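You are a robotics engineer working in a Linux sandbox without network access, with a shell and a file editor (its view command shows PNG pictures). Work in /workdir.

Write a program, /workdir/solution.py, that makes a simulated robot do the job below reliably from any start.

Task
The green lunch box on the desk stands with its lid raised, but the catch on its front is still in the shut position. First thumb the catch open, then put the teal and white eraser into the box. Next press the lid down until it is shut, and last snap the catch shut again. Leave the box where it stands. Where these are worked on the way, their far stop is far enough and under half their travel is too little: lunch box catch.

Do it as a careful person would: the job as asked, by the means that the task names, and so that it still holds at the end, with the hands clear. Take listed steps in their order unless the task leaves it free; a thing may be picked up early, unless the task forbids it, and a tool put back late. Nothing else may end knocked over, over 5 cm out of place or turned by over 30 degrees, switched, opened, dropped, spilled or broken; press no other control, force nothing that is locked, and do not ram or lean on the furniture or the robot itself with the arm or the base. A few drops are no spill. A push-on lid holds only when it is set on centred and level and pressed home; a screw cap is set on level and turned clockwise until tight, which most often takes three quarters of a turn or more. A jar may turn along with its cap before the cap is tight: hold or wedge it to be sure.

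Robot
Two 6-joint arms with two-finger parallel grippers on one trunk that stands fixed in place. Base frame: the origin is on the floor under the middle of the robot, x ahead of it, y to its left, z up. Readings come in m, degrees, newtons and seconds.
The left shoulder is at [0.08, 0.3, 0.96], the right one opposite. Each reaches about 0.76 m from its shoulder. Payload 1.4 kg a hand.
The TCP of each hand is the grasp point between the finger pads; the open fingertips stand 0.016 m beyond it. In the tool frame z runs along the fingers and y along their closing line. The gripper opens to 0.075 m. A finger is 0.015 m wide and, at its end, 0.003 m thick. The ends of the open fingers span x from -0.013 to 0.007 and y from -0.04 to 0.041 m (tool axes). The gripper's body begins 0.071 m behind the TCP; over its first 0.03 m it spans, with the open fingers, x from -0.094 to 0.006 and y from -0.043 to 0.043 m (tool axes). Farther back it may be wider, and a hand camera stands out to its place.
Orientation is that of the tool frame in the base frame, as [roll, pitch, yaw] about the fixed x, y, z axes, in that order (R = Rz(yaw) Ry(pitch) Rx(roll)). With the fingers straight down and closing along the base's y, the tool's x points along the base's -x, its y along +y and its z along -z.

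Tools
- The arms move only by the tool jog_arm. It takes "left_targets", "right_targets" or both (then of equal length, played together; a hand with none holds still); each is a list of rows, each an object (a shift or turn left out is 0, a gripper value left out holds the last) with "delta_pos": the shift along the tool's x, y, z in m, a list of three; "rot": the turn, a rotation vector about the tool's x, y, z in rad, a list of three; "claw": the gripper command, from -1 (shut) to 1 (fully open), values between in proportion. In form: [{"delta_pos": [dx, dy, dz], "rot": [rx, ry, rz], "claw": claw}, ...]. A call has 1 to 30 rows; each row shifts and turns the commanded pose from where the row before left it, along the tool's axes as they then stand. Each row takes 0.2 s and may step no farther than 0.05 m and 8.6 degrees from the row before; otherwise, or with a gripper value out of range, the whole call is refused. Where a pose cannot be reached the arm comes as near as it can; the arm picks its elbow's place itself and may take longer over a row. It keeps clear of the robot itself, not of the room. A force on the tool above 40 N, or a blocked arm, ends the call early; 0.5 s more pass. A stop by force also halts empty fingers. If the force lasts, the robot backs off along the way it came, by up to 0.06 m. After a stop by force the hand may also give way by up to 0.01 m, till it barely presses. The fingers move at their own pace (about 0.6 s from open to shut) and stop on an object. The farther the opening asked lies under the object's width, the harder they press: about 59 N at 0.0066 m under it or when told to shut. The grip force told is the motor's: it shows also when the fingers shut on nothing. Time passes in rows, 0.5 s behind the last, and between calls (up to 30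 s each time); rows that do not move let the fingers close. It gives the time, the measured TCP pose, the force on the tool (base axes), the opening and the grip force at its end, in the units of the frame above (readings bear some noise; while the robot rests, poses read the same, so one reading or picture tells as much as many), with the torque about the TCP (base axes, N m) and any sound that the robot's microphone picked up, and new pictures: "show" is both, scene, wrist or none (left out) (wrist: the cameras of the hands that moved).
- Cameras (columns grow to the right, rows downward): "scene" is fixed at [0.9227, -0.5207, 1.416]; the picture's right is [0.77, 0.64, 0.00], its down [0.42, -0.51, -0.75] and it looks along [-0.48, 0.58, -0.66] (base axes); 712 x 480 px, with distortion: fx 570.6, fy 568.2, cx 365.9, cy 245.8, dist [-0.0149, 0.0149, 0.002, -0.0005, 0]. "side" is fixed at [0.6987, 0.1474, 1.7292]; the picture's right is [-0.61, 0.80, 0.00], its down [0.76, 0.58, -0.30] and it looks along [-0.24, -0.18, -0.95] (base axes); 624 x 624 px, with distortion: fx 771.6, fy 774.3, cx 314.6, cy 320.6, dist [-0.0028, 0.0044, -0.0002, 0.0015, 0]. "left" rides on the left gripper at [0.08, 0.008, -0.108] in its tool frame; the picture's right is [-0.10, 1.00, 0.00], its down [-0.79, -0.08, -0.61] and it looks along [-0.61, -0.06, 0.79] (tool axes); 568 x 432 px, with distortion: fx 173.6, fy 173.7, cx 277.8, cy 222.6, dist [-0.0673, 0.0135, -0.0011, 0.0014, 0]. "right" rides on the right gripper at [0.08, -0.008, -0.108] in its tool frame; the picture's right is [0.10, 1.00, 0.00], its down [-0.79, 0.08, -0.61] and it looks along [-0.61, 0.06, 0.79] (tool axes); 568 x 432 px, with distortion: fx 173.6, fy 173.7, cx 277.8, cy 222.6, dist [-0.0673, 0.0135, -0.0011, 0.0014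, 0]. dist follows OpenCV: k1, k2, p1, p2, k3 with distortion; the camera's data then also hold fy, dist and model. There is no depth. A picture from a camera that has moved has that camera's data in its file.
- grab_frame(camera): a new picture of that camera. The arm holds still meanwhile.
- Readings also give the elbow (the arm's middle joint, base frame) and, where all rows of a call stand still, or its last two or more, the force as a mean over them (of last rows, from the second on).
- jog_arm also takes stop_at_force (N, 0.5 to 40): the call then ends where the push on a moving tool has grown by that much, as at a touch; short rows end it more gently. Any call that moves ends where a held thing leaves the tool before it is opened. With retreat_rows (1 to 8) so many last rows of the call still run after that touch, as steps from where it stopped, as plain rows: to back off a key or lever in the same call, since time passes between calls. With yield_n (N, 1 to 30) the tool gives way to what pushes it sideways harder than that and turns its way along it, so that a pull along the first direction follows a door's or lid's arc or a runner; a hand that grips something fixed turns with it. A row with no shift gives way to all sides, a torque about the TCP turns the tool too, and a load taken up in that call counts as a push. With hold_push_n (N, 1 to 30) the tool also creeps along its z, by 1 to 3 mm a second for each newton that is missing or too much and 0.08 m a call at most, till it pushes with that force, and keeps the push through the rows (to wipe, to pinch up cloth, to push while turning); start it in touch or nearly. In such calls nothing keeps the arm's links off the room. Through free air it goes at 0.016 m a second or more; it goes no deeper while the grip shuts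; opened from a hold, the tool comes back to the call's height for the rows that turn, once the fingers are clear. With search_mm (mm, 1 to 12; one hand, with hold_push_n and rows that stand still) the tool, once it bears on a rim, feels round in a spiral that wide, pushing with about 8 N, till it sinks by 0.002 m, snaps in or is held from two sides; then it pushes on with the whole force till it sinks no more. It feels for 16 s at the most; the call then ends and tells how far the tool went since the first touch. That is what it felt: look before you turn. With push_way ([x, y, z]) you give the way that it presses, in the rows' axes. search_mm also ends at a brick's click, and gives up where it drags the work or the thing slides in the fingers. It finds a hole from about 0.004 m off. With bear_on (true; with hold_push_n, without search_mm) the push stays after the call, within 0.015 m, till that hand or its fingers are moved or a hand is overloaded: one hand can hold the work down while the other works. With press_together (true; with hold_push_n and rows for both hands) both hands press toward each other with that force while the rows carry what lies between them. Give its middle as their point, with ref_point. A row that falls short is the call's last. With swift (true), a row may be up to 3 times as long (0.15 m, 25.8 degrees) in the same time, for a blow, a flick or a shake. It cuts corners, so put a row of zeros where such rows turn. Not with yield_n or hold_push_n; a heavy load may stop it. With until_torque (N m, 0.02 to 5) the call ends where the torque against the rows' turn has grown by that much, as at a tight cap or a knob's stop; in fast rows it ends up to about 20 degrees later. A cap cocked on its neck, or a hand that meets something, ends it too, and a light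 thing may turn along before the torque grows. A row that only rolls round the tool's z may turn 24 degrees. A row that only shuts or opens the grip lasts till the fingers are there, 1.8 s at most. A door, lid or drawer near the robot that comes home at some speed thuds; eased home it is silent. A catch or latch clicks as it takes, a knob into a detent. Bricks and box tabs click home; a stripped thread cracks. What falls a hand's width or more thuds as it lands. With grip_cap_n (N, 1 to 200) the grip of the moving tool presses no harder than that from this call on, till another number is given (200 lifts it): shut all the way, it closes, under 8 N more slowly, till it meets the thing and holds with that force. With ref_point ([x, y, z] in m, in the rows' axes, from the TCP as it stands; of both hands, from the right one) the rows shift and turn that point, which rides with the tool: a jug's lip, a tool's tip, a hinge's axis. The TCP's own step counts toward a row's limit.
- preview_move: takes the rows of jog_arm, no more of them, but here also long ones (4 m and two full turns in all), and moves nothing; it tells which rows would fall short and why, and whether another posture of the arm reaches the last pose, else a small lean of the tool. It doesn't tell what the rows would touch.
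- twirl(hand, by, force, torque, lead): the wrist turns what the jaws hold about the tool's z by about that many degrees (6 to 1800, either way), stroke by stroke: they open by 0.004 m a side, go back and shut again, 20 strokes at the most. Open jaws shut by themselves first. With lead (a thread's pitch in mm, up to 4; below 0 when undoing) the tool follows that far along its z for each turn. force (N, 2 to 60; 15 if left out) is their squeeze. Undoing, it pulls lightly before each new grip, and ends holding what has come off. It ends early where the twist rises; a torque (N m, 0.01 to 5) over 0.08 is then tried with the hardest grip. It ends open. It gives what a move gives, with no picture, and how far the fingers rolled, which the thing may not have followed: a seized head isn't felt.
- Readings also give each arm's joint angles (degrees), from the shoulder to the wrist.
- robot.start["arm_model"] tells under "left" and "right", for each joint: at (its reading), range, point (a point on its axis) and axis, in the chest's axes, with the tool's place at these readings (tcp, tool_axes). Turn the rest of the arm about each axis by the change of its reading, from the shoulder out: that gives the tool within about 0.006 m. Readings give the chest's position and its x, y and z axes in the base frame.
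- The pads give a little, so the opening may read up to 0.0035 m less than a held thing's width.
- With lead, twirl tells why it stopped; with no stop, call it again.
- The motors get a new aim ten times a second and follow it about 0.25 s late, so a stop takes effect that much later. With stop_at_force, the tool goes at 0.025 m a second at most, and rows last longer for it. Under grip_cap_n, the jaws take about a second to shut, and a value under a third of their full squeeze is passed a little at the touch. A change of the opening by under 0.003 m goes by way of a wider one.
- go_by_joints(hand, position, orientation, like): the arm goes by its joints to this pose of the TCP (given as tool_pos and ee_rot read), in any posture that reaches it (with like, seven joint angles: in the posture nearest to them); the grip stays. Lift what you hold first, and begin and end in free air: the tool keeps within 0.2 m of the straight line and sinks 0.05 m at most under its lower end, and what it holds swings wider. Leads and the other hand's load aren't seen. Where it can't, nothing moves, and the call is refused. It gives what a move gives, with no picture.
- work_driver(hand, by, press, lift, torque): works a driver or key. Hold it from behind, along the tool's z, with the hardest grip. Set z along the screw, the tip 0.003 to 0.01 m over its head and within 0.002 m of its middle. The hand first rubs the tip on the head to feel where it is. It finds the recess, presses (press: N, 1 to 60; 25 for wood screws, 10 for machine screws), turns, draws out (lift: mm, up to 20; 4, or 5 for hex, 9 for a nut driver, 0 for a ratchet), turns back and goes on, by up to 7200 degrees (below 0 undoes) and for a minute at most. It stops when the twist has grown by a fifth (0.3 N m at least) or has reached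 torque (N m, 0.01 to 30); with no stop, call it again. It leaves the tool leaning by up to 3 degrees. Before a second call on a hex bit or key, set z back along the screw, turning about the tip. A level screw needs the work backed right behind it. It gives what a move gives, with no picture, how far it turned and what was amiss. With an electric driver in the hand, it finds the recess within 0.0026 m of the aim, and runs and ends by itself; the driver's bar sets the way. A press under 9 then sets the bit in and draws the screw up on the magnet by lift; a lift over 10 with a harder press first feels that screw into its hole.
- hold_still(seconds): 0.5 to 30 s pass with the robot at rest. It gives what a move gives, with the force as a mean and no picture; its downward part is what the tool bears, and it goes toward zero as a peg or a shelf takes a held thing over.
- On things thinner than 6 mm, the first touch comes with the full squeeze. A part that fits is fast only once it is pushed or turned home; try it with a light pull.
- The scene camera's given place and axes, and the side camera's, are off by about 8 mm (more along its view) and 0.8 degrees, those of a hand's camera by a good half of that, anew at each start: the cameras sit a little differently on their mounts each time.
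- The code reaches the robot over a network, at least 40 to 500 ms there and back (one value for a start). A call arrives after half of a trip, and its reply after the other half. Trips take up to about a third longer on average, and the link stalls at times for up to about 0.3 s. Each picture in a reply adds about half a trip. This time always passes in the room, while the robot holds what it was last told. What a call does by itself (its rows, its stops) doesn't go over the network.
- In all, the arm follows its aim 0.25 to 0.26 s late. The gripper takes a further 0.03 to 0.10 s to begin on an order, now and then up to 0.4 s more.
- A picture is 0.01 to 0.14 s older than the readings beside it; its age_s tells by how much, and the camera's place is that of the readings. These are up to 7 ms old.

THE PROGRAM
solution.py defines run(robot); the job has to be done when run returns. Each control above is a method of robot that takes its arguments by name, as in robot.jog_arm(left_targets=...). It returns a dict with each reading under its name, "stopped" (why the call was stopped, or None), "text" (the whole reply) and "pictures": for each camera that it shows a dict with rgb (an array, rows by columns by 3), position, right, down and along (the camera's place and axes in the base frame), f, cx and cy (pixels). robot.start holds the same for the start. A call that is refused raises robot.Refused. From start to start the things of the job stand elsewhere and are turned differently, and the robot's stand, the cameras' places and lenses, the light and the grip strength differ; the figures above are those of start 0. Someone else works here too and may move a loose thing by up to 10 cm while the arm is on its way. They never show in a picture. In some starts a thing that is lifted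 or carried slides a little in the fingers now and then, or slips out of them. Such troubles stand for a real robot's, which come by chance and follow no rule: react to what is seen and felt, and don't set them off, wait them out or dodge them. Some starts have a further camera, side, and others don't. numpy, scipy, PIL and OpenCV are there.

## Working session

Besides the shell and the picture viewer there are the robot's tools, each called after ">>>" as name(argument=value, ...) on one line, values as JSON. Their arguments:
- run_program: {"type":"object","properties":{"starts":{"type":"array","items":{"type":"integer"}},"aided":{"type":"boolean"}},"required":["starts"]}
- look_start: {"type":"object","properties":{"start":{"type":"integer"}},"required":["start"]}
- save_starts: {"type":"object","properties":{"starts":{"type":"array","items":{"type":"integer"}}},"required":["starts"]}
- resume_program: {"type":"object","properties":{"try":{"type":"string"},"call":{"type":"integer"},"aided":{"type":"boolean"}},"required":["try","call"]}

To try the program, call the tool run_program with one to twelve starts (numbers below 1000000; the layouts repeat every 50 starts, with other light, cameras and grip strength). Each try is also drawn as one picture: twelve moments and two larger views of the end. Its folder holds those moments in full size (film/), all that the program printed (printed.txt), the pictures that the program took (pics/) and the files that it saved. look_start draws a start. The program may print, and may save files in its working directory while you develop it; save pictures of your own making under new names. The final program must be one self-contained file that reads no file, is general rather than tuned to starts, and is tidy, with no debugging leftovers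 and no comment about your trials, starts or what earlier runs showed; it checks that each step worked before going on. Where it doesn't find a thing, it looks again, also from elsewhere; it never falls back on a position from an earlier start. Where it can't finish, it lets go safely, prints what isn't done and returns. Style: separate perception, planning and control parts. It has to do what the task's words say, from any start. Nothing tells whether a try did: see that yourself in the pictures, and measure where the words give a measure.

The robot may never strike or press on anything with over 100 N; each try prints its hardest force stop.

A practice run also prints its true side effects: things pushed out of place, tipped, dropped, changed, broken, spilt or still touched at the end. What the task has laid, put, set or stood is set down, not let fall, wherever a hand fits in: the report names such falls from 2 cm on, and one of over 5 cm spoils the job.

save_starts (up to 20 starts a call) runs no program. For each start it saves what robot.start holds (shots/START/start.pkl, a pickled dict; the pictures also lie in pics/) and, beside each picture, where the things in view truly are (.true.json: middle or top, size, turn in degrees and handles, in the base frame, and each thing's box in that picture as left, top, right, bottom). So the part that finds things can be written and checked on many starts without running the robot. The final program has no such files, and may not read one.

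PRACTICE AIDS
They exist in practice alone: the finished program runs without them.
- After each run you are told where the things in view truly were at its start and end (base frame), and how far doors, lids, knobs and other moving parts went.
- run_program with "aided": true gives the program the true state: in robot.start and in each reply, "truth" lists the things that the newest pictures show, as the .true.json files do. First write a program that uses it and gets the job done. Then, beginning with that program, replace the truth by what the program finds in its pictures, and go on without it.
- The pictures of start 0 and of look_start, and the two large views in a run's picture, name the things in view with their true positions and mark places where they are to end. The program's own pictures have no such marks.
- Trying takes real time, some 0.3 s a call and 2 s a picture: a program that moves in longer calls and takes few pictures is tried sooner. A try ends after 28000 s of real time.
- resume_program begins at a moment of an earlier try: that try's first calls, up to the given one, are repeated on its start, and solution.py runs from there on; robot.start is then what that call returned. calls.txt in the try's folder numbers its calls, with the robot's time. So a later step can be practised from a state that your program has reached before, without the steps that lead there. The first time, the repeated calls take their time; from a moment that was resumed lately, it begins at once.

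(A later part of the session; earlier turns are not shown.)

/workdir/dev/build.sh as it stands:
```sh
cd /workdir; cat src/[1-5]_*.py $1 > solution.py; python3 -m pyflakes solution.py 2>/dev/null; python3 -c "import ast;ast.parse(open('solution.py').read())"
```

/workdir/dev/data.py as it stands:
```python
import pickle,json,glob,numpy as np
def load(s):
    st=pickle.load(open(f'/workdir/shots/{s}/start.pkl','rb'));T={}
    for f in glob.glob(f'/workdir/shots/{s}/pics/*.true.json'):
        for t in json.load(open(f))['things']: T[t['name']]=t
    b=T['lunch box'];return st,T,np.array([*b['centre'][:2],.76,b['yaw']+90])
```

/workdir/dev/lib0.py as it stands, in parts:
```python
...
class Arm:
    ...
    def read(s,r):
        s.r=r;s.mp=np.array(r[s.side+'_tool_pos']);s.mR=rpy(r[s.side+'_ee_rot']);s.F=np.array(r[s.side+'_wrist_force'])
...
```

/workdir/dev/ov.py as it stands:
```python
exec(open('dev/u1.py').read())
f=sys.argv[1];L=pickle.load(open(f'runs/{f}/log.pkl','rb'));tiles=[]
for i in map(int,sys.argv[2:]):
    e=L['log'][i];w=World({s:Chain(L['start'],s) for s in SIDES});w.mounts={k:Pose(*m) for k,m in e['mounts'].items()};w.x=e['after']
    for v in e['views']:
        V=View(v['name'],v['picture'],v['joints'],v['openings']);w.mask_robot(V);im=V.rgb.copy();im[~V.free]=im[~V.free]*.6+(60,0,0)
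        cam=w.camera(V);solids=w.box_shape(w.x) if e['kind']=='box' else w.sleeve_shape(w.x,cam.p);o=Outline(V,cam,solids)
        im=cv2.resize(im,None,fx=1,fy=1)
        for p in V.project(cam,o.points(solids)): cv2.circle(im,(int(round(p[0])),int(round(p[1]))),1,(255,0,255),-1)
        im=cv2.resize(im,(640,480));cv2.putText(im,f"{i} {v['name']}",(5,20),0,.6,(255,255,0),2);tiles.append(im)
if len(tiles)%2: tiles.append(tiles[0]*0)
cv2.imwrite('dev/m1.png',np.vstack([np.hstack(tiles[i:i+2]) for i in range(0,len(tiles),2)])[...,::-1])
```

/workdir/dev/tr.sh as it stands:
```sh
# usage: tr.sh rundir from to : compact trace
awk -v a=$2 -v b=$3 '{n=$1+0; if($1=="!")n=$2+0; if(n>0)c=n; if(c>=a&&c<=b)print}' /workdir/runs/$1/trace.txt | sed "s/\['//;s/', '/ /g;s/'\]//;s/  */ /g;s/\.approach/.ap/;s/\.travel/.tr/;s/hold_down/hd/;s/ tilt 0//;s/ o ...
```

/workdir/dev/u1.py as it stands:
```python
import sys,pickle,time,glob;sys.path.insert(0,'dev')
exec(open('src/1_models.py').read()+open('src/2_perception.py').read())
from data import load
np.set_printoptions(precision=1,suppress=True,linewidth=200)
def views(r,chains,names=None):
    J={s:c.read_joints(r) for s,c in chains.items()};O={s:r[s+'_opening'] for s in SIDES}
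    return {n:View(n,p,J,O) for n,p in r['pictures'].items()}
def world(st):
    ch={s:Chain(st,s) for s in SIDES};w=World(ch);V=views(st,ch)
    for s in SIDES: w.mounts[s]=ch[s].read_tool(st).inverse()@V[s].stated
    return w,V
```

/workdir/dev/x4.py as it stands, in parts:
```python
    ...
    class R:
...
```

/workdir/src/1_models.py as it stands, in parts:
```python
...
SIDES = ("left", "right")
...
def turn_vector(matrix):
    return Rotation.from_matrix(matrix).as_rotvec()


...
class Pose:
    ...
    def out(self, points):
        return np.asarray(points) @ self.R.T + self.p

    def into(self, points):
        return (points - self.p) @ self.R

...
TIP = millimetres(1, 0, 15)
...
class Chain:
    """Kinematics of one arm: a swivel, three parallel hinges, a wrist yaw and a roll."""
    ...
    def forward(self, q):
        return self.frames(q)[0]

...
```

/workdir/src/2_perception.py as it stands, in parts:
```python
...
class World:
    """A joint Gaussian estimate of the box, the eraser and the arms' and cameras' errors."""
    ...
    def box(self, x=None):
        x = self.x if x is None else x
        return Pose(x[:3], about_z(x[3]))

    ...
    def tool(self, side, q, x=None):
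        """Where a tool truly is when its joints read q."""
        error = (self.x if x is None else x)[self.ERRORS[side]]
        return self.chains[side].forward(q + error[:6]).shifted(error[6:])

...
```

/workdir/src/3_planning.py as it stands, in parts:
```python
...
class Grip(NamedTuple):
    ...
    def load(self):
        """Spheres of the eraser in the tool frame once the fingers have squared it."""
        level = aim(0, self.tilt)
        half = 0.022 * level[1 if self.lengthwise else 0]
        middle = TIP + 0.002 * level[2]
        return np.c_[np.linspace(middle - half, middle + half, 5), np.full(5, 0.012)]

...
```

```bash
cd /workdir; sh dev/build.sh dev/dbg.py; timeout 500 python3 dev/mock.py 'range(0,6)' 2>&1 | tail -8; cat dev/scan.py
```

```text
0 b0.585,-0.171,-15 e0.405,0.173,149 ok arm21  box22  x72  lt50a-10 put:r30L lt55a0 20s
1 b0.558,-0.049,-11 e0.666,0.145,152 ok arm24  box15  x50  lt35a-10 put:l40 lt55a0 19s
2 b0.503,-0.166,10 e0.426,0.114,82 ok arm17  box22  x15  rt20a-10 put:r25 lt50a-30 22s
3 b0.464,-0.177,10 e0.432,0.040,6 ok arm18  box12  x8  lt50a-30 put:r20 rt50a-30 36s
4 b0.652,-0.128,15 e0.423,0.154,136 ok arm10 open_catch box22  x112  rt50a0 put:r35L rt50a0 18s
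5 b0.622,-0.075,0 e0.480,0.042,138 ok arm23  box20  x97  rt40a10 put:l40 lt55a-10 21s
import re,sys
for f in sys.argv[1:]:
    L=open(f'/workdir/runs/{f}/trace.txt').read().split('\n');o=[];last=None;lastbox=None
    for l in L:
        m=re.match(r'(\d+) \d+s (\w) (\S+) (\(.*\)) F \[(.*)\]',l)
        if m:
            F=[int(v) for v in m[5].split()];who=m[3]
            if max(map(abs,F))>=5 and not who.endswith(('hold_down','park')): o.append(f"{m[1]}{m[2]} {who.split('.')[-1]}{m[4].split(' a')[0]}) F{F}")
        if 'BOX' in l:
            n=l.split()[0]
            if 'False' in l: o.append(f'{n} BOXFAIL '+' '.join(l.split()[3:5]))
            else:
                for c,h in re.findall(r' (le|ri|sc|si)(\d+)(?= )',l):
                    if int(h)<=6: o.append(f'{n} {c}{h}')
                J=[max(abs(int(v)) for v in j.split()) for j in re.findall(r'\[([-\d ]+ [-\d ]+)\]',l)]
                if J and max(J)>=8 and int(n)>8: o.append(f'{n} jump{max(J)}')
            m=re.search(r'L([-\d.]+) C(\d+) \| (\d+),(-?\d+),(-?\d+) tilt (\S+) L([-\d.]+) C([-\d.]+)',l)
            if m:
                if abs(float(m[1])-float(m[7]))>2: o.append(f'{n} lid{m[1]}/{m[7]}')
                if float(m[6])>0: o.append(f'{n} TILT{m[6]}')
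                b=(int(m[3]),int(m[4]),int(m[5]))
                if lastbox and max(abs(a-c) for a,c in zip(b,lastbox))>=3: o.append(f'{n} moved{tuple(a-c for a,c in zip(b,lastbox))}')
                lastbox=b
                c=(m[2],round(float(m[8])))
                if c!=last and abs(int(c[0])-c[1])>2: o.append(f'{n} catch{c[0]}/{c[1]}')
                last=c
        if 'ERASER' in l and ('False' in l or re.search(r' (le|ri)[0-6]/',l)): o.append(' '.join(l.split()[:5]))
        if '>>>' in l and 'Done' not in l: o.append(l)
    print(f,'; '.join(o))
```

>>> run_program(starts=[24,74,53,55,57,61,63,71], aided=true)

```text
start 24: the program ran to its end; ended at 113 s after 53 calls; force stops 0; side effects: none; picture: runs/019_start24/film.png
truly, at the start (base frame, m): lunch box catch middle [0.382, -0.131, 0.807], turned to 0.0 degrees (shut 0.0, open 80.0); eraser middle [0.526, 0.101, 0.766], turned -46.0 degrees; lunch box middle [0.459, -0.146, 0.781], turned -101.0 degrees; lunch box lid middle [0.531, -0.16, 0.881], turned to 75.0 degrees (shut 0.0, open 105.0); toy car middle [0.657, 0.39, 0.773], turned -70.0 degrees; rear wheel middle [0.65, 0.41, 0.766], turned to 0.0 degrees (shut 0.0, open 360.0); front wheel middle [0.664, 0.37, 0.766], turned to 0.0 degrees (shut 0.0, open 360.0); coin middle [0.7, 0.25, 0.761], turned -90.0 degrees; letter block middle [0.767, 0.35, 0.777], turned -102.0 degrees; pencil middle [0.717, 0.09, 0.764], turned -8.0 degrees; coin middle [0.78, 0.25, 0.761], turned -90.0 degrees; coin middle [0.79, 0.195, 0.761], turned -90.0 degrees; tumbler middle [0.73, -0.27, 0.806], turned -90.0 degrees; baseball cap middle [0.749, 0.537, 0.811], turned -65.0 degrees
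truly, at the end (base frame, m): lunch box catch middle [0.371, -0.129, 0.787], turned to 80.0 degrees (shut 0.0, open 80.0); eraser middle [0.589, 0.085, 0.766], turned -47.0 degrees; lunch box middle [0.459, -0.146, 0.781], turned -101.0 degrees; lunch box lid middle [0.569, -0.168, 0.87], turned to 105.0 degrees (shut 0.0, open 105.0); rear wheel middle [0.65, 0.41, 0.766], turned to 0.0 degrees (shut 0.0, open 360.0); toy car middle [0.657, 0.39, 0.773], turned -70.0 degrees; front wheel middle [0.664, 0.37, 0.766], turned to 0.0 degrees (shut 0.0, open 360.0); coin middle [0.7, 0.25, 0.761], turned -90.0 degrees; tumbler middle [0.73, -0.27, 0.806], turned -90.0 degrees; sponge middle [0.72, -0.51, 0.778]; letter block middle [0.767, 0.35, 0.777], turned -102.0 degrees
truly, parts that move: lunch box catch turns from 0 (shut) to 80 (open) degrees: 0 at the start, 0 to 80 on the way, 80 at the end; lunch box lid turns from 0 (shut) to 105 (open) degrees: 75 at the start, 75 to 105 on the way, 105 at the end; rear wheel turns from 0 (shut) to 360 (open) degrees: 0 at the start, 0 to 0 on the way, 0 at the end; front wheel turns from 0 (shut) to 360 (open) degrees: 0 at the start, 0 to 0 on the way, 0 at the end
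Not done: put the eraser into the box, press the lid shut, snap the catch shut (the eraser is out of reach).
sounds [] calls 53 real 261

start 74: the program ran to its end; ended at 275 s after 140 calls; force stops 0; side effects: none; picture: runs/019_start74/film.png
truly, at the start (base frame, m): lunch box catch middle [0.382, -0.131, 0.807], turned to 0.0 degrees (shut 0.0, open 80.0); eraser middle [0.526, 0.101, 0.766], turned -46.0 degrees; lunch box middle [0.459, -0.146, 0.781], turned -101.0 degrees; lunch box lid middle [0.531, -0.16, 0.881], turned to 75.0 degrees (shut 0.0, open 105.0); toy car middle [0.657, 0.39, 0.773], turned -70.0 degrees; rear wheel middle [0.65, 0.41, 0.766], turned to 0.0 degrees (shut 0.0, open 360.0); front wheel middle [0.664, 0.37, 0.766], turned to 0.0 degrees (shut 0.0, open 360.0); coin middle [0.7, 0.25, 0.761], turned -90.0 degrees; letter block middle [0.767, 0.35, 0.777], turned -102.0 degrees; pencil middle [0.717, 0.09, 0.764], turned -8.0 degrees; coin middle [0.78, 0.25, 0.761], turned -90.0 degrees; coin middle [0.79, 0.195, 0.761], turned -90.0 degrees; tumbler middle [0.73, -0.27, 0.806], turned -90.0 degrees; baseball cap middle [0.749, 0.537, 0.811], turned -65.0 degrees
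truly, at the end (base frame, m): lunch box catch middle [0.382, -0.131, 0.807], turned to 0.0 degrees (shut 0.0, open 80.0); lunch box middle [0.459, -0.146, 0.781], turned -101.0 degrees; lunch box lid middle [0.456, -0.145, 0.827], turned to -0.0 degrees (shut 0.0, open 105.0); toy car middle [0.657, 0.39, 0.773], turned -70.0 degrees; coin middle [0.7, 0.25, 0.761], turned -90.0 degrees; tumbler middle [0.73, -0.27, 0.806], turned -90.0 degrees; sponge middle [0.72, -0.51, 0.778]
truly, parts that move: lunch box catch turns from 0 (shut) to 80 (open) degrees: 0 at the start, 0 to 80 on the way, 0 at the end; lunch box lid turns from 0 (shut) to 105 (open) degrees: 75 at the start, -0 to 105 on the way, -0 at the end; rear wheel turns from 0 (shut) to 360 (open) degrees: 0 at the start, 0 to 0 on the way, 0 at the end; front wheel turns from 0 (shut) to 360 (open) degrees: 0 at the start, 0 to 0 on the way, 0 at the end
Done: the eraser is in the lunch box, and lid and catch are shut.
sounds ['96click', '126click'] calls 140 real 569

start 53: the program ran to its end; ended at 240 s after 143 calls; force stops 0; side effects: none; picture: runs/019_start53/film.png
truly, at the start (base frame, m): lunch box catch middle [0.531, -0.1, 0.807], turned to 0.0 degrees (shut 0.0, open 80.0); eraser middle [0.655, 0.1, 0.766], turned 101.0 degrees; lunch box middle [0.609, -0.1, 0.781], turned -90.0 degrees; lunch box lid middle [0.683, -0.1, 0.881], turned to 75.0 degrees (shut 0.0, open 105.0); coin middle [0.7, 0.25, 0.761], turned -90.0 degrees; tumbler middle [0.73, -0.27, 0.806], turned -90.0 degrees; toy car middle [0.759, 0.39, 0.773], turned -70.0 degrees; rear wheel middle [0.752, 0.41, 0.766], turned to 0.0 degrees (shut 0.0, open 360.0); front wheel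 middle [0.766, 0.37, 0.766], turned to 0.0 degrees (shut 0.0, open 360.0); sponge middle [0.72, -0.51, 0.778]; coin middle [0.78, 0.25, 0.761], turned -90.0 degrees; coin middle [0.79, 0.195, 0.761], turned -90.0 degrees; water bottle middle [0.83, -0.37, 0.866], turned -90.0 degrees; lid middle [0.83, -0.37, 0.97], turned -90.0 degrees
truly, at the end (base frame, m): lunch box catch middle [0.531, -0.1, 0.807], turned to 0.0 degrees (shut 0.0, open 80.0); lunch box middle [0.609, -0.101, 0.781], turned -90.0 degrees; lunch box lid middle [0.606, -0.101, 0.827], turned to -0.0 degrees (shut 0.0, open 105.0); coin middle [0.7, 0.25, 0.761], turned -90.0 degrees; tumbler middle [0.73, -0.27, 0.806], turned -90.0 degrees; sponge middle [0.72, -0.51, 0.778]
truly, parts that move: lunch box catch turns from 0 (shut) to 80 (open) degrees: 0 at the start, 0 to 80 on the way, 0 at the end; lunch box lid turns from 0 (shut) to 105 (open) degrees: 75 at the start, -0 to 105 on the way, -0 at the end; rear wheel turns from 0 (shut) to 360 (open) degrees: 0 at the start, 0 to 0 on the way, 0 at the end; front wheel turns from 0 (shut) to 360 (open) degrees: 0 at the start, 0 to 0 on the way, 0 at the end; radio volume knob turns from 0 (shut) to 270 (open) degrees: 0 at the start, 0 to 0 on the way, 0 at the end; radio tuning knob turns from 0 (shut) to 270 (open) degrees: 0 at the start, 0 to 0 on the way, 0 at the end; right hutch drawer slides from 0 (shut) to 150 (open) mm: 0 at the start, 0 to 0 on the way, 0 at the end
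Done: the eraser is in the lunch box, and lid and catch are shut.
sounds ['98click', '129click'] calls 143 real 521

start 55: the program ran to its end; ended at 251 s after 143 calls; force stops 0; side effects: none; picture: runs/019_start55/film.png
truly, at the start (base frame, m): lunch box catch middle [0.492, -0.05, 0.807], turned to 0.0 degrees (shut 0.0, open 80.0); eraser middle [0.462, 0.175, 0.766], turned 57.0 degrees; lunch box middle [0.57, -0.05, 0.781], turned -90.0 degrees; lunch box lid middle [0.644, -0.05, 0.881], turned to 75.0 degrees (shut 0.0, open 105.0); coin middle [0.7, 0.3, 0.761], turned -90.0 degrees; tumbler middle [0.73, -0.22, 0.806], turned -90.0 degrees; toy car middle [0.72, 0.44, 0.773], turned -70.0 degrees; front wheel middle [0.727, 0.42, 0.766], turned to 0.0 degrees (shut 0.0, open 360.0); rear wheel middle [0.713, 0.46, 0.766], turned to 0.0 degrees (shut 0.0, open 360.0); sponge middle [0.72, -0.46, 0.778]; coin middle [0.78, 0.3, 0.761], turned -90.0 degrees; coin middle [0.79, 0.245, 0.761], turned -90.0 degrees; pencil middle [0.78, 0.14, 0.764], turned -8.0 degrees; water bottle middle [0.83, -0.32, 0.866], turned -90.0 degrees; lid middle [0.83, -0.32, 0.97], turned -90.0 degrees
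truly, at the end (base frame, m): lunch box catch middle [0.492, -0.05, 0.807], turned to 0.0 degrees (shut 0.0, open 80.0); lunch box middle [0.57, -0.05, 0.781], turned -90.0 degrees; lunch box lid middle [0.567, -0.05, 0.827], turned to -0.0 degrees (shut 0.0, open 105.0); coin middle [0.7, 0.3, 0.761], turned -90.0 degrees; rear wheel middle [0.713, 0.46, 0.766], turned to 0.0 degrees (shut 0.0, open 360.0); toy car middle [0.72, 0.44, 0.773], turned -70.0 degrees; sponge middle [0.72, -0.46, 0.778]; front wheel middle [0.727, 0.42, 0.766], turned to 0.0 degrees (shut 0.0, open 360.0)
truly, parts that move: lunch box catch turns from 0 (shut) to 80 (open) degrees: 0 at the start, 0 to 80 on the way, 0 at the end; lunch box lid turns from 0 (shut) to 105 (open) degrees: 75 at the start, -0 to 105 on the way, -0 at the end; front wheel turns from 0 (shut) to 360 (open) degrees: 0 at the start, 0 to 0 on the way, 0 at the end; rear wheel turns from 0 (shut) to 360 (open) degrees: 0 at the start, 0 to 0 on the way, 0 at the end; right hutch drawer slides from 0 (shut) to 150 (open) mm: 0 at the start, 0 to 0 on the way, 0 at the end; radio volume knob turns from 0 (shut) to 270 (open) degrees: 0 at the start, 0 to 0 on the way, 0 at the end
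Done: the eraser is in the lunch box, and lid and catch are shut.
sounds ['99click', '129click'] calls 143 real 555

start 57: the program ran to its end; ended at 284 s after 141 calls; force stops 0; side effects: none; picture: runs/019_start57/film.png
truly, at the start (base frame, m): lunch box catch middle [0.461, -0.05, 0.807], turned to 0.0 degrees (shut 0.0, open 80.0); eraser middle [0.42, 0.077, 0.766], turned 145.0 degrees; lunch box middle [0.539, -0.05, 0.781], turned -90.0 degrees; lunch box lid middle [0.613, -0.05, 0.881], turned to 75.0 degrees (shut 0.0, open 105.0); coin middle [0.65, 0.3, 0.761], turned -90.0 degrees; tumbler middle [0.68, -0.22, 0.806], turned -90.0 degrees; sponge middle [0.67, -0.46, 0.778]; front wheel middle [0.696, 0.42, 0.766], turned to 0.0 degrees (shut 0.0, open 360.0); toy car middle [0.689, 0.44, 0.773], turned -70.0 degrees; rear wheel middle [0.682, 0.46, 0.766], turned to 0.0 degrees (shut 0.0, open 360.0); coin middle [0.73, 0.3, 0.761], turned -90.0 degrees; coin middle [0.74, 0.245, 0.761], turned -90.0 degrees; water bottle middle [0.78, -0.32, 0.866], turned -90.0 degrees; lid middle [0.78, -0.32, 0.97], turned -90.0 degrees; pencil middle [0.749, 0.14, 0.764], turned -8.0 degrees; letter block middle [0.799, 0.4, 0.777], turned -102.0 degrees
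truly, at the end (base frame, m): lunch box catch middle [0.46, -0.05, 0.807], turned to 0.0 degrees (shut 0.0, open 80.0); lunch box middle [0.538, -0.051, 0.781], turned -91.0 degrees; lunch box lid middle [0.535, -0.051, 0.827], turned to -0.0 degrees (shut 0.0, open 105.0); coin middle [0.65, 0.3, 0.761], turned -90.0 degrees; sponge middle [0.67, -0.46, 0.778]; toy car middle [0.689, 0.44, 0.773], turned -70.0 degrees; rear wheel middle [0.682, 0.46, 0.766], turned to 0.0 degrees (shut 0.0, open 360.0); front wheel middle [0.696, 0.42, 0.766], turned to 0.0 degrees (shut 0.0, open 360.0); tumbler middle [0.68, -0.22, 0.806], turned -90.0 degrees; coin middle [0.73, 0.3, 0.761], turned -90.0 degrees
truly, parts that move: lunch box catch turns from 0 (shut) to 80 (open) degrees: 0 at the start, 0 to 80 on the way, 0 at the end; lunch box lid turns from 0 (shut) to 105 (open) degrees: 75 at the start, -0 to 105 on the way, -0 at the end; front wheel turns from 0 (shut) to 360 (open) degrees: 0 at the start, 0 to 0 on the way, 0 at the end; rear wheel turns from 0 (shut) to 360 (open) degrees: 0 at the start, 0 to 0 on the way, 0 at the end; right hutch drawer slides from 0 (shut) to 150 (open) mm: 0 at the start, 0 to 0 on the way, 0 at the end
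Done: the eraser is in the lunch box, and lid and catch are shut.
sounds ['96click', '127click'] calls 141 real 586

start 61: the program ran to its end; ended at 303 s after 132 calls; force stops 0; side effects: none; picture: runs/019_start61/film.png
truly, at the start (base frame, m): lunch box catch middle [0.493, -0.216, 0.807], turned to 0.0 degrees (shut 0.0, open 80.0); eraser middle [0.567, 0.143, 0.766], turned -171.0 degrees; lunch box middle [0.571, -0.215, 0.781], turned -90.0 degrees; lunch box lid middle [0.645, -0.214, 0.881], turned to 75.0 degrees (shut 0.0, open 105.0); rear wheel middle [0.743, 0.317, 0.766], turned to 0.0 degrees (shut 0.0, open 360.0); toy car middle [0.75, 0.297, 0.773], turned -70.0 degrees; front wheel middle [0.757, 0.277, 0.766], turned to 0.0 degrees (shut 0.0, open 360.0); coin middle [0.75, 0.2, 0.761], turned -90.0 degrees; tumbler middle [0.78, -0.32, 0.806], turned -90.0 degrees
truly, at the end (base frame, m): lunch box catch middle [0.492, -0.216, 0.807], turned to 0.0 degrees (shut 0.0, open 80.0); lunch box middle [0.57, -0.215, 0.781], turned -90.0 degrees; lunch box lid middle [0.568, -0.215, 0.827], turned to -0.0 degrees (shut 0.0, open 105.0); rear wheel middle [0.743, 0.317, 0.766], turned to 0.0 degrees (shut 0.0, open 360.0)
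truly, parts that move: lunch box catch turns from 0 (shut) to 80 (open) degrees: 0 at the start, 0 to 80 on the way, 0 at the end; lunch box lid turns from 0 (shut) to 105 (open) degrees: 75 at the start, -0 to 105 on the way, -0 at the end; rear wheel turns from 0 (shut) to 360 (open) degrees: 0 at the start, 0 to 0 on the way, 0 at the end; front wheel turns from 0 (shut) to 360 (open) degrees: 0 at the start, 0 to 0 on the way, 0 at the end
Done: the eraser is in the lunch box, and lid and catch are shut.
sounds ['89click', '118click'] calls 132 real 584

start 63: the program ran to its end; ended at 310 s after 139 calls; force stops 0; side effects: none; picture: runs/019_start63/film.png
truly, at the start (base frame, m): lunch box catch middle [0.439, -0.164, 0.807], turned to 0.0 degrees (shut 0.0, open 80.0); eraser middle [0.532, 0.151, 0.766], turned -129.0 degrees; lunch box middle [0.517, -0.155, 0.781], turned -83.0 degrees; lunch box lid middle [0.59, -0.146, 0.881], turned to 75.0 degrees (shut 0.0, open 105.0); front wheel middle [0.669, 0.42, 0.766], turned to 0.0 degrees (shut 0.0, open 360.0); toy car middle [0.662, 0.44, 0.773], turned -70.0 degrees; rear wheel middle [0.655, 0.46, 0.766], turned to 0.0 degrees (shut 0.0, open 360.0); coin middle [0.7, 0.3, 0.761], turned -90.0 degrees; tumbler middle [0.73, -0.22, 0.806], turned -90.0 degrees; sponge middle [0.72, -0.46, 0.778]; pencil middle [0.722, 0.14, 0.764], turned -8.0 degrees; coin middle [0.78, 0.3, 0.761], turned -90.0 degrees; letter block middle [0.772, 0.4, 0.777], turned -102.0 degrees; coin middle [0.79, 0.245, 0.761], turned -90.0 degrees; water bottle middle [0.83, -0.32, 0.866], turned -90.0 degrees; lid middle [0.83, -0.32, 0.97], turned -90.0 degrees
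truly, at the end (base frame, m): lunch box catch middle [0.44, -0.164, 0.807], turned to 0.0 degrees (shut 0.0, open 80.0); lunch box middle [0.517, -0.155, 0.781], turned -83.0 degrees; lunch box lid middle [0.515, -0.156, 0.827], turned to -0.0 degrees (shut 0.0, open 105.0); toy car middle [0.662, 0.44, 0.773], turned -70.0 degrees; rear wheel middle [0.655, 0.46, 0.766], turned to 0.0 degrees (shut 0.0, open 360.0); front wheel middle [0.669, 0.42, 0.766], turned to 0.0 degrees (shut 0.0, open 360.0); coin middle [0.7, 0.3, 0.761], turned -90.0 degrees; sponge middle [0.72, -0.46, 0.778]
truly, parts that move: lunch box catch turns from 0 (shut) to 80 (open) degrees: 0 at the start, 0 to 80 on the way, 0 at the end; lunch box lid turns from 0 (shut) to 105 (open) degrees: 75 at the start, -0 to 105 on the way, -0 at the end; front wheel turns from 0 (shut) to 360 (open) degrees: 0 at the start, 0 to 0 on the way, 0 at the end; rear wheel turns from 0 (shut) to 360 (open) degrees: 0 at the start, 0 to 0 on the way, 0 at the end
Done: the eraser is in the lunch box, and lid and catch are shut.
sounds ['96click', '125click'] calls 139 real 597

start 71: the program ran to its end; ended at 261 s after 137 calls; force stops 0; side effects: none; picture: runs/019_start71/film.png
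truly, at the start (base frame, m): lunch box catch middle [0.501, -0.191, 0.807], turned to 0.0 degrees (shut 0.0, open 80.0); eraser middle [0.444, 0.042, 0.766], turned -118.0 degrees; lunch box middle [0.579, -0.189, 0.781], turned -89.0 degrees; lunch box lid middle [0.653, -0.187, 0.881], turned to 75.0 degrees (shut 0.0, open 105.0); coin middle [0.7, 0.2, 0.761], turned -90.0 degrees; tumbler middle [0.73, -0.32, 0.806], turned -90.0 degrees; toy car middle [0.75, 0.34, 0.773], turned -70.0 degrees; front wheel middle [0.757, 0.32, 0.766], turned to 0.0 degrees (shut 0.0, open 360.0); coin middle [0.78, 0.2, 0.761], turned -90.0 degrees; sponge middle [0.72, -0.56, 0.778]; coin middle [0.79, 0.145, 0.761], turned -90.0 degrees
truly, at the end (base frame, m): lunch box catch middle [0.502, -0.195, 0.807], turned to 0.0 degrees (shut 0.0, open 80.0); lunch box middle [0.58, -0.193, 0.781], turned -88.0 degrees; lunch box lid middle [0.578, -0.193, 0.827], turned to -0.0 degrees (shut 0.0, open 105.0); tumbler middle [0.73, -0.32, 0.806], turned -90.0 degrees; coin middle [0.7, 0.2, 0.761], turned -90.0 degrees; toy car middle [0.75, 0.34, 0.773], turned -70.0 degrees
truly, parts that move: lunch box catch turns from 0 (shut) to 80 (open) degrees: 0 at the start, 0 to 80 on the way, 0 at the end; lunch box lid turns from 0 (shut) to 105 (open) degrees: 75 at the start, -0 to 105 on the way, -0 at the end; front wheel turns from 0 (shut) to 360 (open) degrees: 0 at the start, 0 to 0 on the way, 0 at the end; rear wheel turns from 0 (shut) to 360 (open) degrees: 0 at the start, 0 to 0 on the way, 0 at the end; right hutch drawer slides from 0 (shut) to 150 (open) mm: 0 at the start, 0 to 0 on the way, 0 at the end; radio volume knob turns from 0 (shut) to 270 (open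) degrees: 0 at the start, 0 to 0 on the way, 0 at the end; radio tuning knob turns from 0 (shut) to 270 (open) degrees: 0 at the start, 0 to 0 on the way, 0 at the end
Done: the eraser is in the lunch box, and lid and catch are shut.
sounds ['92click', '123click'] calls 137 real 534
```

```bash
cd /workdir; sh dev/tr.sh 019_start24 40 60; python3 dev/scan.py 019_start74 019_start53 019_start55 019_start57 019_start61 019_start63 019_start71
```

```text
40 71s l oc.let_up (-26,44,9 a-51 t40 r-46) F [0 0 0]
41 74s l oc.let_up (-34,56,96 a-51 t40 r-45) F [-1 2 2]
42 79s l oc.let_up.park (-211,474,155 a6 t10 r0) F [0 0 0]
 46 BOX[6] True le8 ri7 sc9 si7 [0 1 1] [0 3 2] 450,-147,-11 L104.8 C77 | 459,-146,-11 L105.0 C80.0
 46 ERASER[7] True le:0.41 ri:0.46 sc:0.46 si:0.28 sc9/17 at 517,103,314 ([0.526, 0.101, 0.766], -46.0, 0)
47 95s l se.pick.close_in.tr (21,254,81 a-33 t30 r0) F [ 1 -1 -1] op 47
 48 BOX[8] True le7 [-1 0 1] 450,-146,-11 L104.9 C77 | 459,-146,-11 L105.0 C80.0
 48 ERASER[9] True le:0.47 le8/27 at 518,103,314 ([0.526, 0.101, 0.766], -46.0, 0)
49 101s l se.pick.close_in (21,257,33 a-32 t30 r-0) F [ 1 0 -2] op 47
 50 BOX[10] True le8 [0 1 0] 450,-147,-11 L105.0 C77 | 459,-146,-11 L105.0 C80.0
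 50 ERASER[11] False le8 at 518,103,314 ([0.589, 0.085, 0.766], -47.0, 0)
 50 ERASER[12] True le:0.42 le4/8 at 798,222,180 ([0.589, 0.085, 0.766], -47.0, 0)
>>> Not done: put the eraser into the box, press the lid shut, snap the catch shut (the eraser is out of reach).
51 107s l abandon.withdraw (20,258,33 a-32 t30 r-0) F [0 0 0] op 47
52 110s l abandon.withdraw (-12,279,102 a-32 t30 r-0) F [-1 0 1] op 47
53 113s l abandon.withdraw.park (-210,475,155 a6 t10 r0) F [0 0 0] op 47
019_start74 8 si6; 13 si5; 23 si5; 42 si6; 42 catch76/80; 56l lower(20,256,3) F[3, -1, -5]; 63 si6; 106 si6; 114 si6; 119 si6; 132 si6; 132 catch3/0; 140 si6
019_start53 37 sc6; 37 si6; 45 ri6; 47 jump23; 51 BOXFAIL le3 [1; 51 jump16; 62 sc6; 78 ri6; 87 ri6; 92 ri6; 98r lower_lid(-65,-3,89) F[-5, -2, 4]
019_start55 41 si6; 41 catch76/80; 49 ri6; 53 ERASER[11] False ri7/34 at; 53 ERASER[12] True ri:0.52 ri5/41; 59r lower(-134,179,7) F[2, 3, -6]; 80 ri6; 88 ri6; 99r lower_lid(-64,1,89) F[-6, -2, 5]
019_start57 13 si6; 23 si6; 38 si6; 52l lower(-117,124,3) F[3, -2, -8]
019_start61 13 si6; 23 si6; 23 jump9; 38 sc6; 38 si6; 38 catch77/80; 48 BOXFAIL ri0/0 [0; 48 BOXFAIL ri0/0 [0; 50 BOXFAIL ri0/0 [0; 50 BOXFAIL ri0/0 [0; 58 sc6; 58 si6; 75 si6; 78 ri6
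019_start63 24 si6; 42 sc6; 42 si6; 50 ri6; 50 sc6; 52 BOXFAIL ri0/0 [0; 52 BOXFAIL ri0/0 [0; 54 BOXFAIL ri0/0 [0; 54 BOXFAIL ri0/0 [0; 65 sc6; 65 si6; 82 sc6; 82 si6; 106 sc6; 114 si6; 118 si6; 131 si6
019_start71 23 jump16; 42 sc6; 42 si6; 50 sc6; 54 BOXFAIL ri0/0 [0; 54 BOXFAIL ri0/0 [0; 56r lower(-122,242,6) F[1, 2, -6]; 62 sc5; 62 si6; 68 moved(1, -3, 0); 78 sc6; 78 si6; 93r lower_lid(-93,-0,131) F[-6, 1, 4]
```

View /workdir/runs/019_start24/film.png

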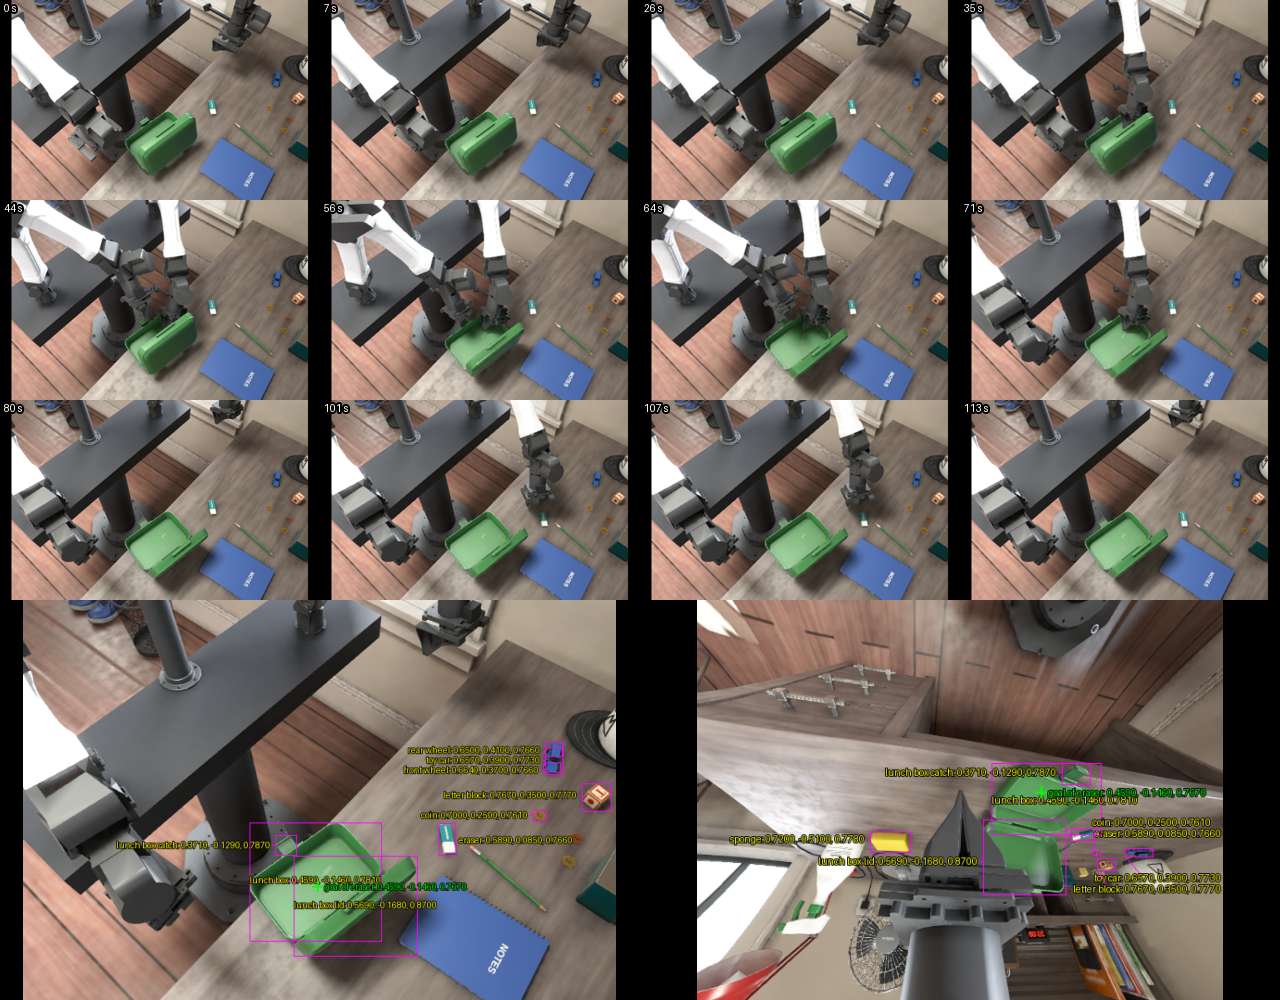

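```bash
cd /workdir; python3 dev/ov.py 019_start24 10 12; sh dev/tr.sh 019_start53 45 60; sh dev/tr.sh 019_start71 19 36
```

```text
 45 BOX[6] True le8 ri6 sc7 si7 [3 0 5] [0 1 2] 607,-98,0 L104.8 C78 | 609,-100,0 L105.0 C80.0
 45 ERASER[7] True le:0.43 ri:0.45 sc:0.48 si:0.47 sc6/22 at 653,101,102 ([0.655, 0.1, 0.766], 101.0, 0)
46 94s l se.pick.close_in.tr (51,195,82 a-63 t46 r1) F [-1 0 0] op 53
 47 BOX[8] True le9 [-14 2 -23] 607,-99,0 L104.8 C78 | 609,-100,0 L105.0 C80.0
 47 ERASER[9] True le:0.47 le9/26 at 654,103,102 ([0.655, 0.1, 0.766], 101.0, 0)
48 99s l se.pick.close_in (43,200,21 a-65 t44 r-2) F [0 0 0] op 53
49 100s l se.pick.close_in (50,198,41 a-64 t45 r1) F [0 0 0] op 53
50 102s l se.pick.close_in (49,199,35 a-64 t45 r-0) F [ 0 0 -1] op 53
 51 BOX[10] False le3 [1 0 1] 607,-99,0 L105.0 C78 | 609,-100,0 L105.0 C80.0
 51 BOX[11] True le9 [ 9 -5 16] 607,-99,0 L104.9 C78 | 609,-100,0 L105.0 C80.0
 51 ERASER[12] True le:0.46 le10/23 at 651,105,102 ([0.655, 0.1, 0.766], 101.0, 0)
52 107s l se.pick.lower (46,202,19 a-64 t45 r-0) F [0 0 0] op 53
53 108s l se.pick.lower (45,202,20 a-64 t45 r-1) F [0 0 1] op 53
54 109s l se.pick.lower (52,201,36 a-63 t46 r1) F [ 1 0 -1] op 53
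55 110s l se.pick.lower (44,202,17 a-64 t45 r-1) F [-1 0 1] op 53
56 112s l se.pick.lower (50,201,10 a-63 t46 r1) F [ 1 -1 -2] op 53
58 117s l se.pick (47,202,64 a-64 t45 r0) F [-1 1 1] op 21
59 119s l se.ap (-15,43,73 a-18 t44 r0) F [-1 1 2] op 21
20 42s l oc.ap (-70,-7,116 a-20 t55 r-1) F [0 0 0]
 23 BOX[3] True le8 sc8 si8 [16 5 -5] 586,-186,2 L75.7 C1 | 579,-189,2 L75.3 C0.0
24 46s l oc.ap (-59,-2,95 a-19 t54 r1) F [ 0 -1 0]
25 47s l oc.ap (-57,-5,100 a-20 t55 r-0) F [-1 1 1]
26 49s l oc (-51,-7,81 a-20 t56 r-1) F [ 1 -1 -2]
27 50s l oc (-51,-4,69 a-20 t55 r0) F [ 1 -1 -1]
28 52s l oc (-54,-5,68 a-20 t54 r0) F [0 0 0]
29 53s l oc (-49,-1,71 a-19 t55 r0) F [0 0 1]
 30 BOX[4] True le8 [-2 -2 -2] 586,-185,2 L75.6 C1 | 579,-189,2 L75.6 C0.0
31 56s l oc (-49,-5,63 a-20 t55 r0) F [ 2 -2 -2]
32 58s l oc (-51,-7,63 a-20 t55 r-1) F [0 0 0]
33 59s l oc (-51,-5,60 a-20 t55 r-0) F [-1 1 1]
34 60s l oc (-56,-3,53 a-20 t55 r0) F [-1 1 2]
35 63s l oc (-60,-4,51 a-20 t54 r0) F [-2 1 -1]
36 64s l oc (-69,-4,46 a-20 t53 r1) F [ 0 0 -2]
```

View /workdir/dev/m1.png

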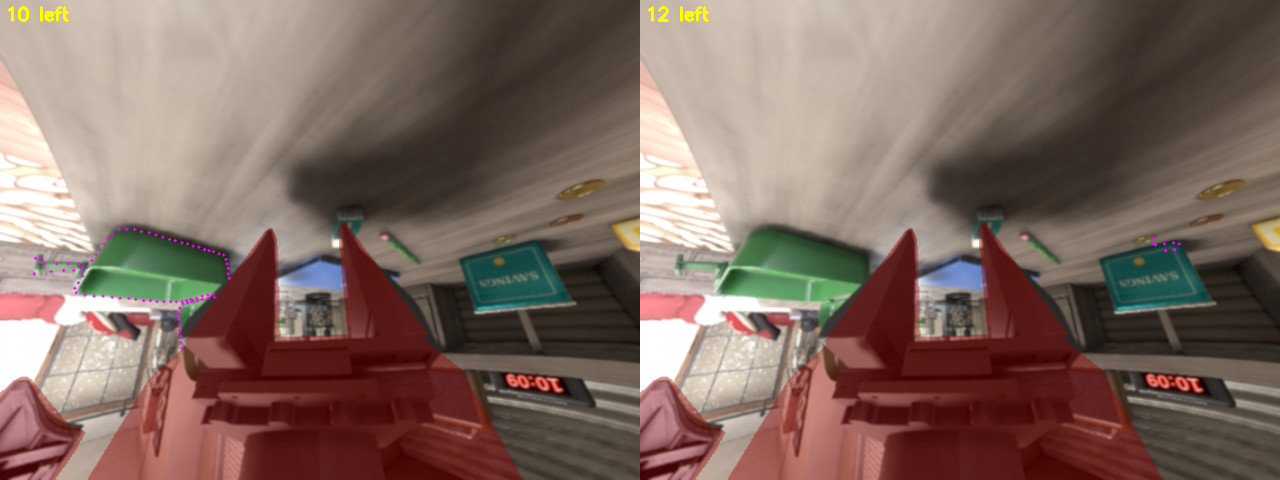

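```bash
cd /workdir; cat > dev/u24.py <<'E'
exec(open('dev/u1.py').read())
import os
rows=[]
for f in sorted(glob.glob('runs/01[3479]_*/log.pkl')):
    L=pickle.load(open(f,'rb'));w=World({s:Chain(L['start'],s) for s in SIDES});J=L.get('joints',[])
    for e in L['log']:
        if e['kind']!='box': continue
        for v in e['views']:
            s=v['name']
            if s not in SIDES: continue
            q=v['joints'][s];rd=w.chains[s].forward(q)
            t1=w.tool(s,q,e['after']);t0=w.tool(s,q,e['x'])
            jump=(w.box(e['after']).into(t1.out(TIP))-w.box(e['x']).into(t0.out(TIP)))*1000
            last=[j for j in J if j[1]==s and j[0]<e['n']]
            h=last[-1][5] if last else np.zeros(6)
            if e['n']>10 and (np.abs(jump).max()>=8 or q[2]<42):
                print(f[5:-8],e['n'],s[0],q.round(0),h.astype(int),'err',((t1.out(TIP)-rd.out(TIP))*1000).round(0),np.degrees(turn_vector(t1.R@rd.R.T)).round(1),'jump',jump.round(0))
E
python3 dev/u24.py | sed 's/  */ /g;s/\. / /g;s/\.\]/]/g'
```

```text
013_start10 23 l [ 50 70 39 19 115 22] [-1 1 1 -1 -1 0] err [ -7 2 -10] [ 3.1 -0.3 -2.7] jump [-1 -2 -0]
013_start10 37 l [ 50 66 41 22 115 22] [-1 1 -1 1 -1 -1] err [ -9 1 -10] [ 3.2 -0.2 -2.8] jump [-1 -0 -0]
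013_start11 20 l [ 55 66 40 24 111 16] [ 1 1 -1 -1 1 -1] err [-5 -5 1] [-1 -1.2 -1.4] jump [-10 -2 -3]
013_start11 23 l [ 52 77 27 26 109 14] [-1 1 -1 -1 -1 -1] err [-5 -6 2] [-0.9 -1.5 -1.5] jump [-2 -2 0]
013_start11 36 l [ 52 72 30 28 109 15] [-1 1 -1 1 -1 -1] err [-6 -6 3] [-0.8 -1.3 -1.3] jump [-1 -1 1]
013_start11 45 r [43 75 23 35 99 7] [ 1 1 -1 -1 1 1] err [ 2 -7 -8] [-0.3 2.2 -1.2] jump [0 0 0]
013_start11 47 r [ 45 71 34 26 104 10] [ 1 -1 1 -1 1 1] err [ 3 -5 -11] [-0.3 2.1 -1.1] jump [0 0 0]
013_start21 21 l [ 54 66 37 26 118 21] [ 1 1 -1 -1 1 1] err [13 12 -9] [2.3 0.3 1 ] jump [13 5 -1]
013_start21 24 l [ 53 69 41 18 116 22] [-1 1 0 -1 -1 -1] err [ 12 12 -11] [2.6 0.1 0.9] jump [-2 -2 -2]
013_start21 38 l [ 53 65 41 23 116 23] [-1 1 -1 1 -1 -1] err [ 10 10 -11] [2.7 0.2 0.7] jump [-1 -1 0]
013_start26 20 l [ 57 61 47 19 118 22] [ 1 1 -1 -1 1 1] err [ -1 13 -25] [5 1.5 0 ] jump [ 6 3 -10]
013_start26 46 r [32 70 41 27 88 -1] [ 1 1 -1 -1 1 1] err [ -8 -10 -8] [-2.3 2.1 -0.3] jump [0 0 0]
013_start27 63 l [ 42 69 37 29 100 17] [-1 0 1 -1 0 0] err [-5 4 -3] [ 5.1 -1 -2.5] jump [-2 -3 0]
014_start28 11 l [ 45 28 102 13 88 42] [ 1 1 -1 -1 -1 1] err [-5 -9 5] [-2.1 -0.5 1.2] jump [-16 1 -4]
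014_start5 65 r [-11 3 112 59 88 -20] [-1 -1 1 1 1 -1] err [14 0 3] [ 0.7 -4.1 -4.5] jump [-13 5 3]
014_start8 11 l [37 43 75 27 75 29] [ 1 1 -1 -1 -1 1] err [ 2 -6 5] [-0.5 -2.8 0.9] jump [-13 -1 -0]
014_start8 20 r [ 26 14 115 18 106 21] [ 1 -1 1 -1 1 1] err [-0 -9 -5] [-0.1 2.2 -1.1] jump [ 3 -8 -0]
014_start8 43 r [44 68 37 28 91 0] [ 1 1 -1 -1 -1 -1] err [ 6 -9 -5] [-0.6 1.7 -0.5] jump [0 0 0]
014_start8 46 r [45 76 32 25 92 1] [ 1 1 -1 1 0 1] err [ 8 -10 -4] [-0.6 1.6 -0.7] jump [0 0 0]
017_start24 89 r [ 45 20 129 -3 129 -46] [ 1 1 1 -1 1 1] err [-7 -9 -6] [-2.7 1.6 0.5] jump [-13 -1 -1]
017_start28 13 l [ 45 28 103 12 88 43] [ 1 1 -1 -1 -1 1] err [-5 -9 4] [-2 -0.5 1.4] jump [-17 1 -3]
017_start3 50 l [ 13 67 36 41 58 -40] [ 1 1 -1 -1 -1 -1] err [-16 12 -31] [ 1 6 -0.8] jump [-16 3 -24]
017_start3 55 l [ 13 68 40 32 58 -39] [ 1 1 0 -1 0 0] err [-17 12 -30] [ 1.2 6 -0.8] jump [0 0 0]
017_start3 57 l [ 10 59 46 39 54 -46] [-1 -1 1 1 -1 -1] err [ -7 9 -10] [ 0.1 3.6 -0.7] jump [11 -2 18]
017_start3 59 l [ 12 66 36 41 58 -40] [ 1 1 -1 1 1 1] err [-11 10 -21] [ 0.6 4.8 -0.8] jump [ -7 2 -11]
017_start3 63 l [ 13 69 40 33 58 -39] [ 0 1 1 -1 0 0] err [ -8 10 -10] [ 0.4 3.6 -0.7] jump [ 8 -2 10]
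019_start53 47 l [ 13 68 36 41 57 -40] [ 1 1 -1 -1 -1 -1] err [-15 13 -29] [ 0.8 5.4 -0.6] jump [-14 2 -23]
019_start53 51 l [ 13 70 36 35 57 -40] [ 0 1 1 -1 0 1] err [-15 13 -25] [ 0.9 5.3 -0.6] jump [ 1 -0 1]
019_start53 51 l [ 13 70 36 35 57 -40] [ 0 1 1 -1 0 1] err [ -7 8 -10] [-0 3 -0.9] jump [ 9 -5 16]
019_start55 51 r [ 48 64 42 39 84 -13] [ 1 1 -1 -1 -1 1] err [7 7 7] [ 4.4 0.7 -3.5] jump [ 0 -5 -3]
019_start61 23 l [ 53 64 44 20 102 9] [ 1 1 -1 -1 1 -1] err [-3 -5 3] [-1.2 -1.4 -1.6] jump [-9 -3 -4]
019_start61 27 l [ 51 72 37 18 100 7] [-1 1 -1 -1 -1 -1] err [-5 -5 2] [-1 -1.5 -1.8] jump [-3 -2 -1]
019_start61 38 l [51 69 36 22 99 7] [-1 1 -1 1 -1 -1] err [-5 -6 2] [-0.9 -1.4 -1.6] jump [-0 -0 1]
019_start61 48 r [ 45 69 37 25 109 15] [ 1 1 -1 -1 1 1] err [ 2 -7 -7] [-0.2 1.9 -0.9] jump [0 0 0]
019_start61 48 r [ 45 69 37 25 109 15] [ 1 1 -1 -1 1 1] err [ 2 -7 -7] [-0.2 1.9 -0.9] jump [0 0 0]
019_start61 50 r [ 45 77 32 21 108 15] [ 1 1 -1 -1 0 0] err [ 3 -7 -6] [-0.1 1.8 -0.9] jump [0 0 0]
019_start61 50 r [ 45 77 32 21 108 15] [ 1 1 -1 -1 0 0] err [ 3 -7 -6] [-0.1 1.8 -0.9] jump [0 0 0]
019_start63 54 r [42 71 42 23 82 -6] [-1 1 -1 -1 -1 -1] err [4 2 2] [-0.5 -2 0.7] jump [0 0 0]
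019_start63 54 r [42 71 42 23 82 -6] [-1 1 -1 -1 -1 -1] err [4 2 2] [-0.5 -2 0.7] jump [0 0 0]
019_start71 23 l [ 53 67 36 26 117 21] [ 1 1 -1 -1 1 1] err [ 12 11 -11] [2.6 0.6 1.1] jump [16 5 -5]
```

```bash
cd /workdir; cat > solution.py <<'E'
import numpy as np, cv2
def run(robot):
    P=[]
    def shot(tag):
        r=robot.grab_frame(camera='left');p=r['pictures']['left'];g=cv2.cvtColor(p['rgb'],cv2.COLOR_RGB2GRAY).astype(np.float32)[90:260,120:450]
        P.append(g);s=cv2.phaseCorrelate(P[0][:130],g[:130],cv2.createHanningWindow((330,130),cv2.CV_32F))[0]
        green=(p['rgb'][...,1].astype(int)-p['rgb'][...,[0,2]].max(2)>12)[:225,:260];ys,xs=np.nonzero(green)
        print(tag,round(r['time'],2),p.get('age_s'),np.round(s,1),'top',np.percentile(ys,2),'left',np.percentile(xs,2),r['left_tool_pos'],r['left_joint angles'])
    for k in range(4): shot('now')
    robot.hold_still(seconds=2.0);shot('later')
    for d in (0.004,-0.008,0.004):
        robot.jog_arm(left_targets=[dict(delta_pos=[0,0,-d/2])]*2);shot(f'back {d}')
E
```

```text
(no output)
```

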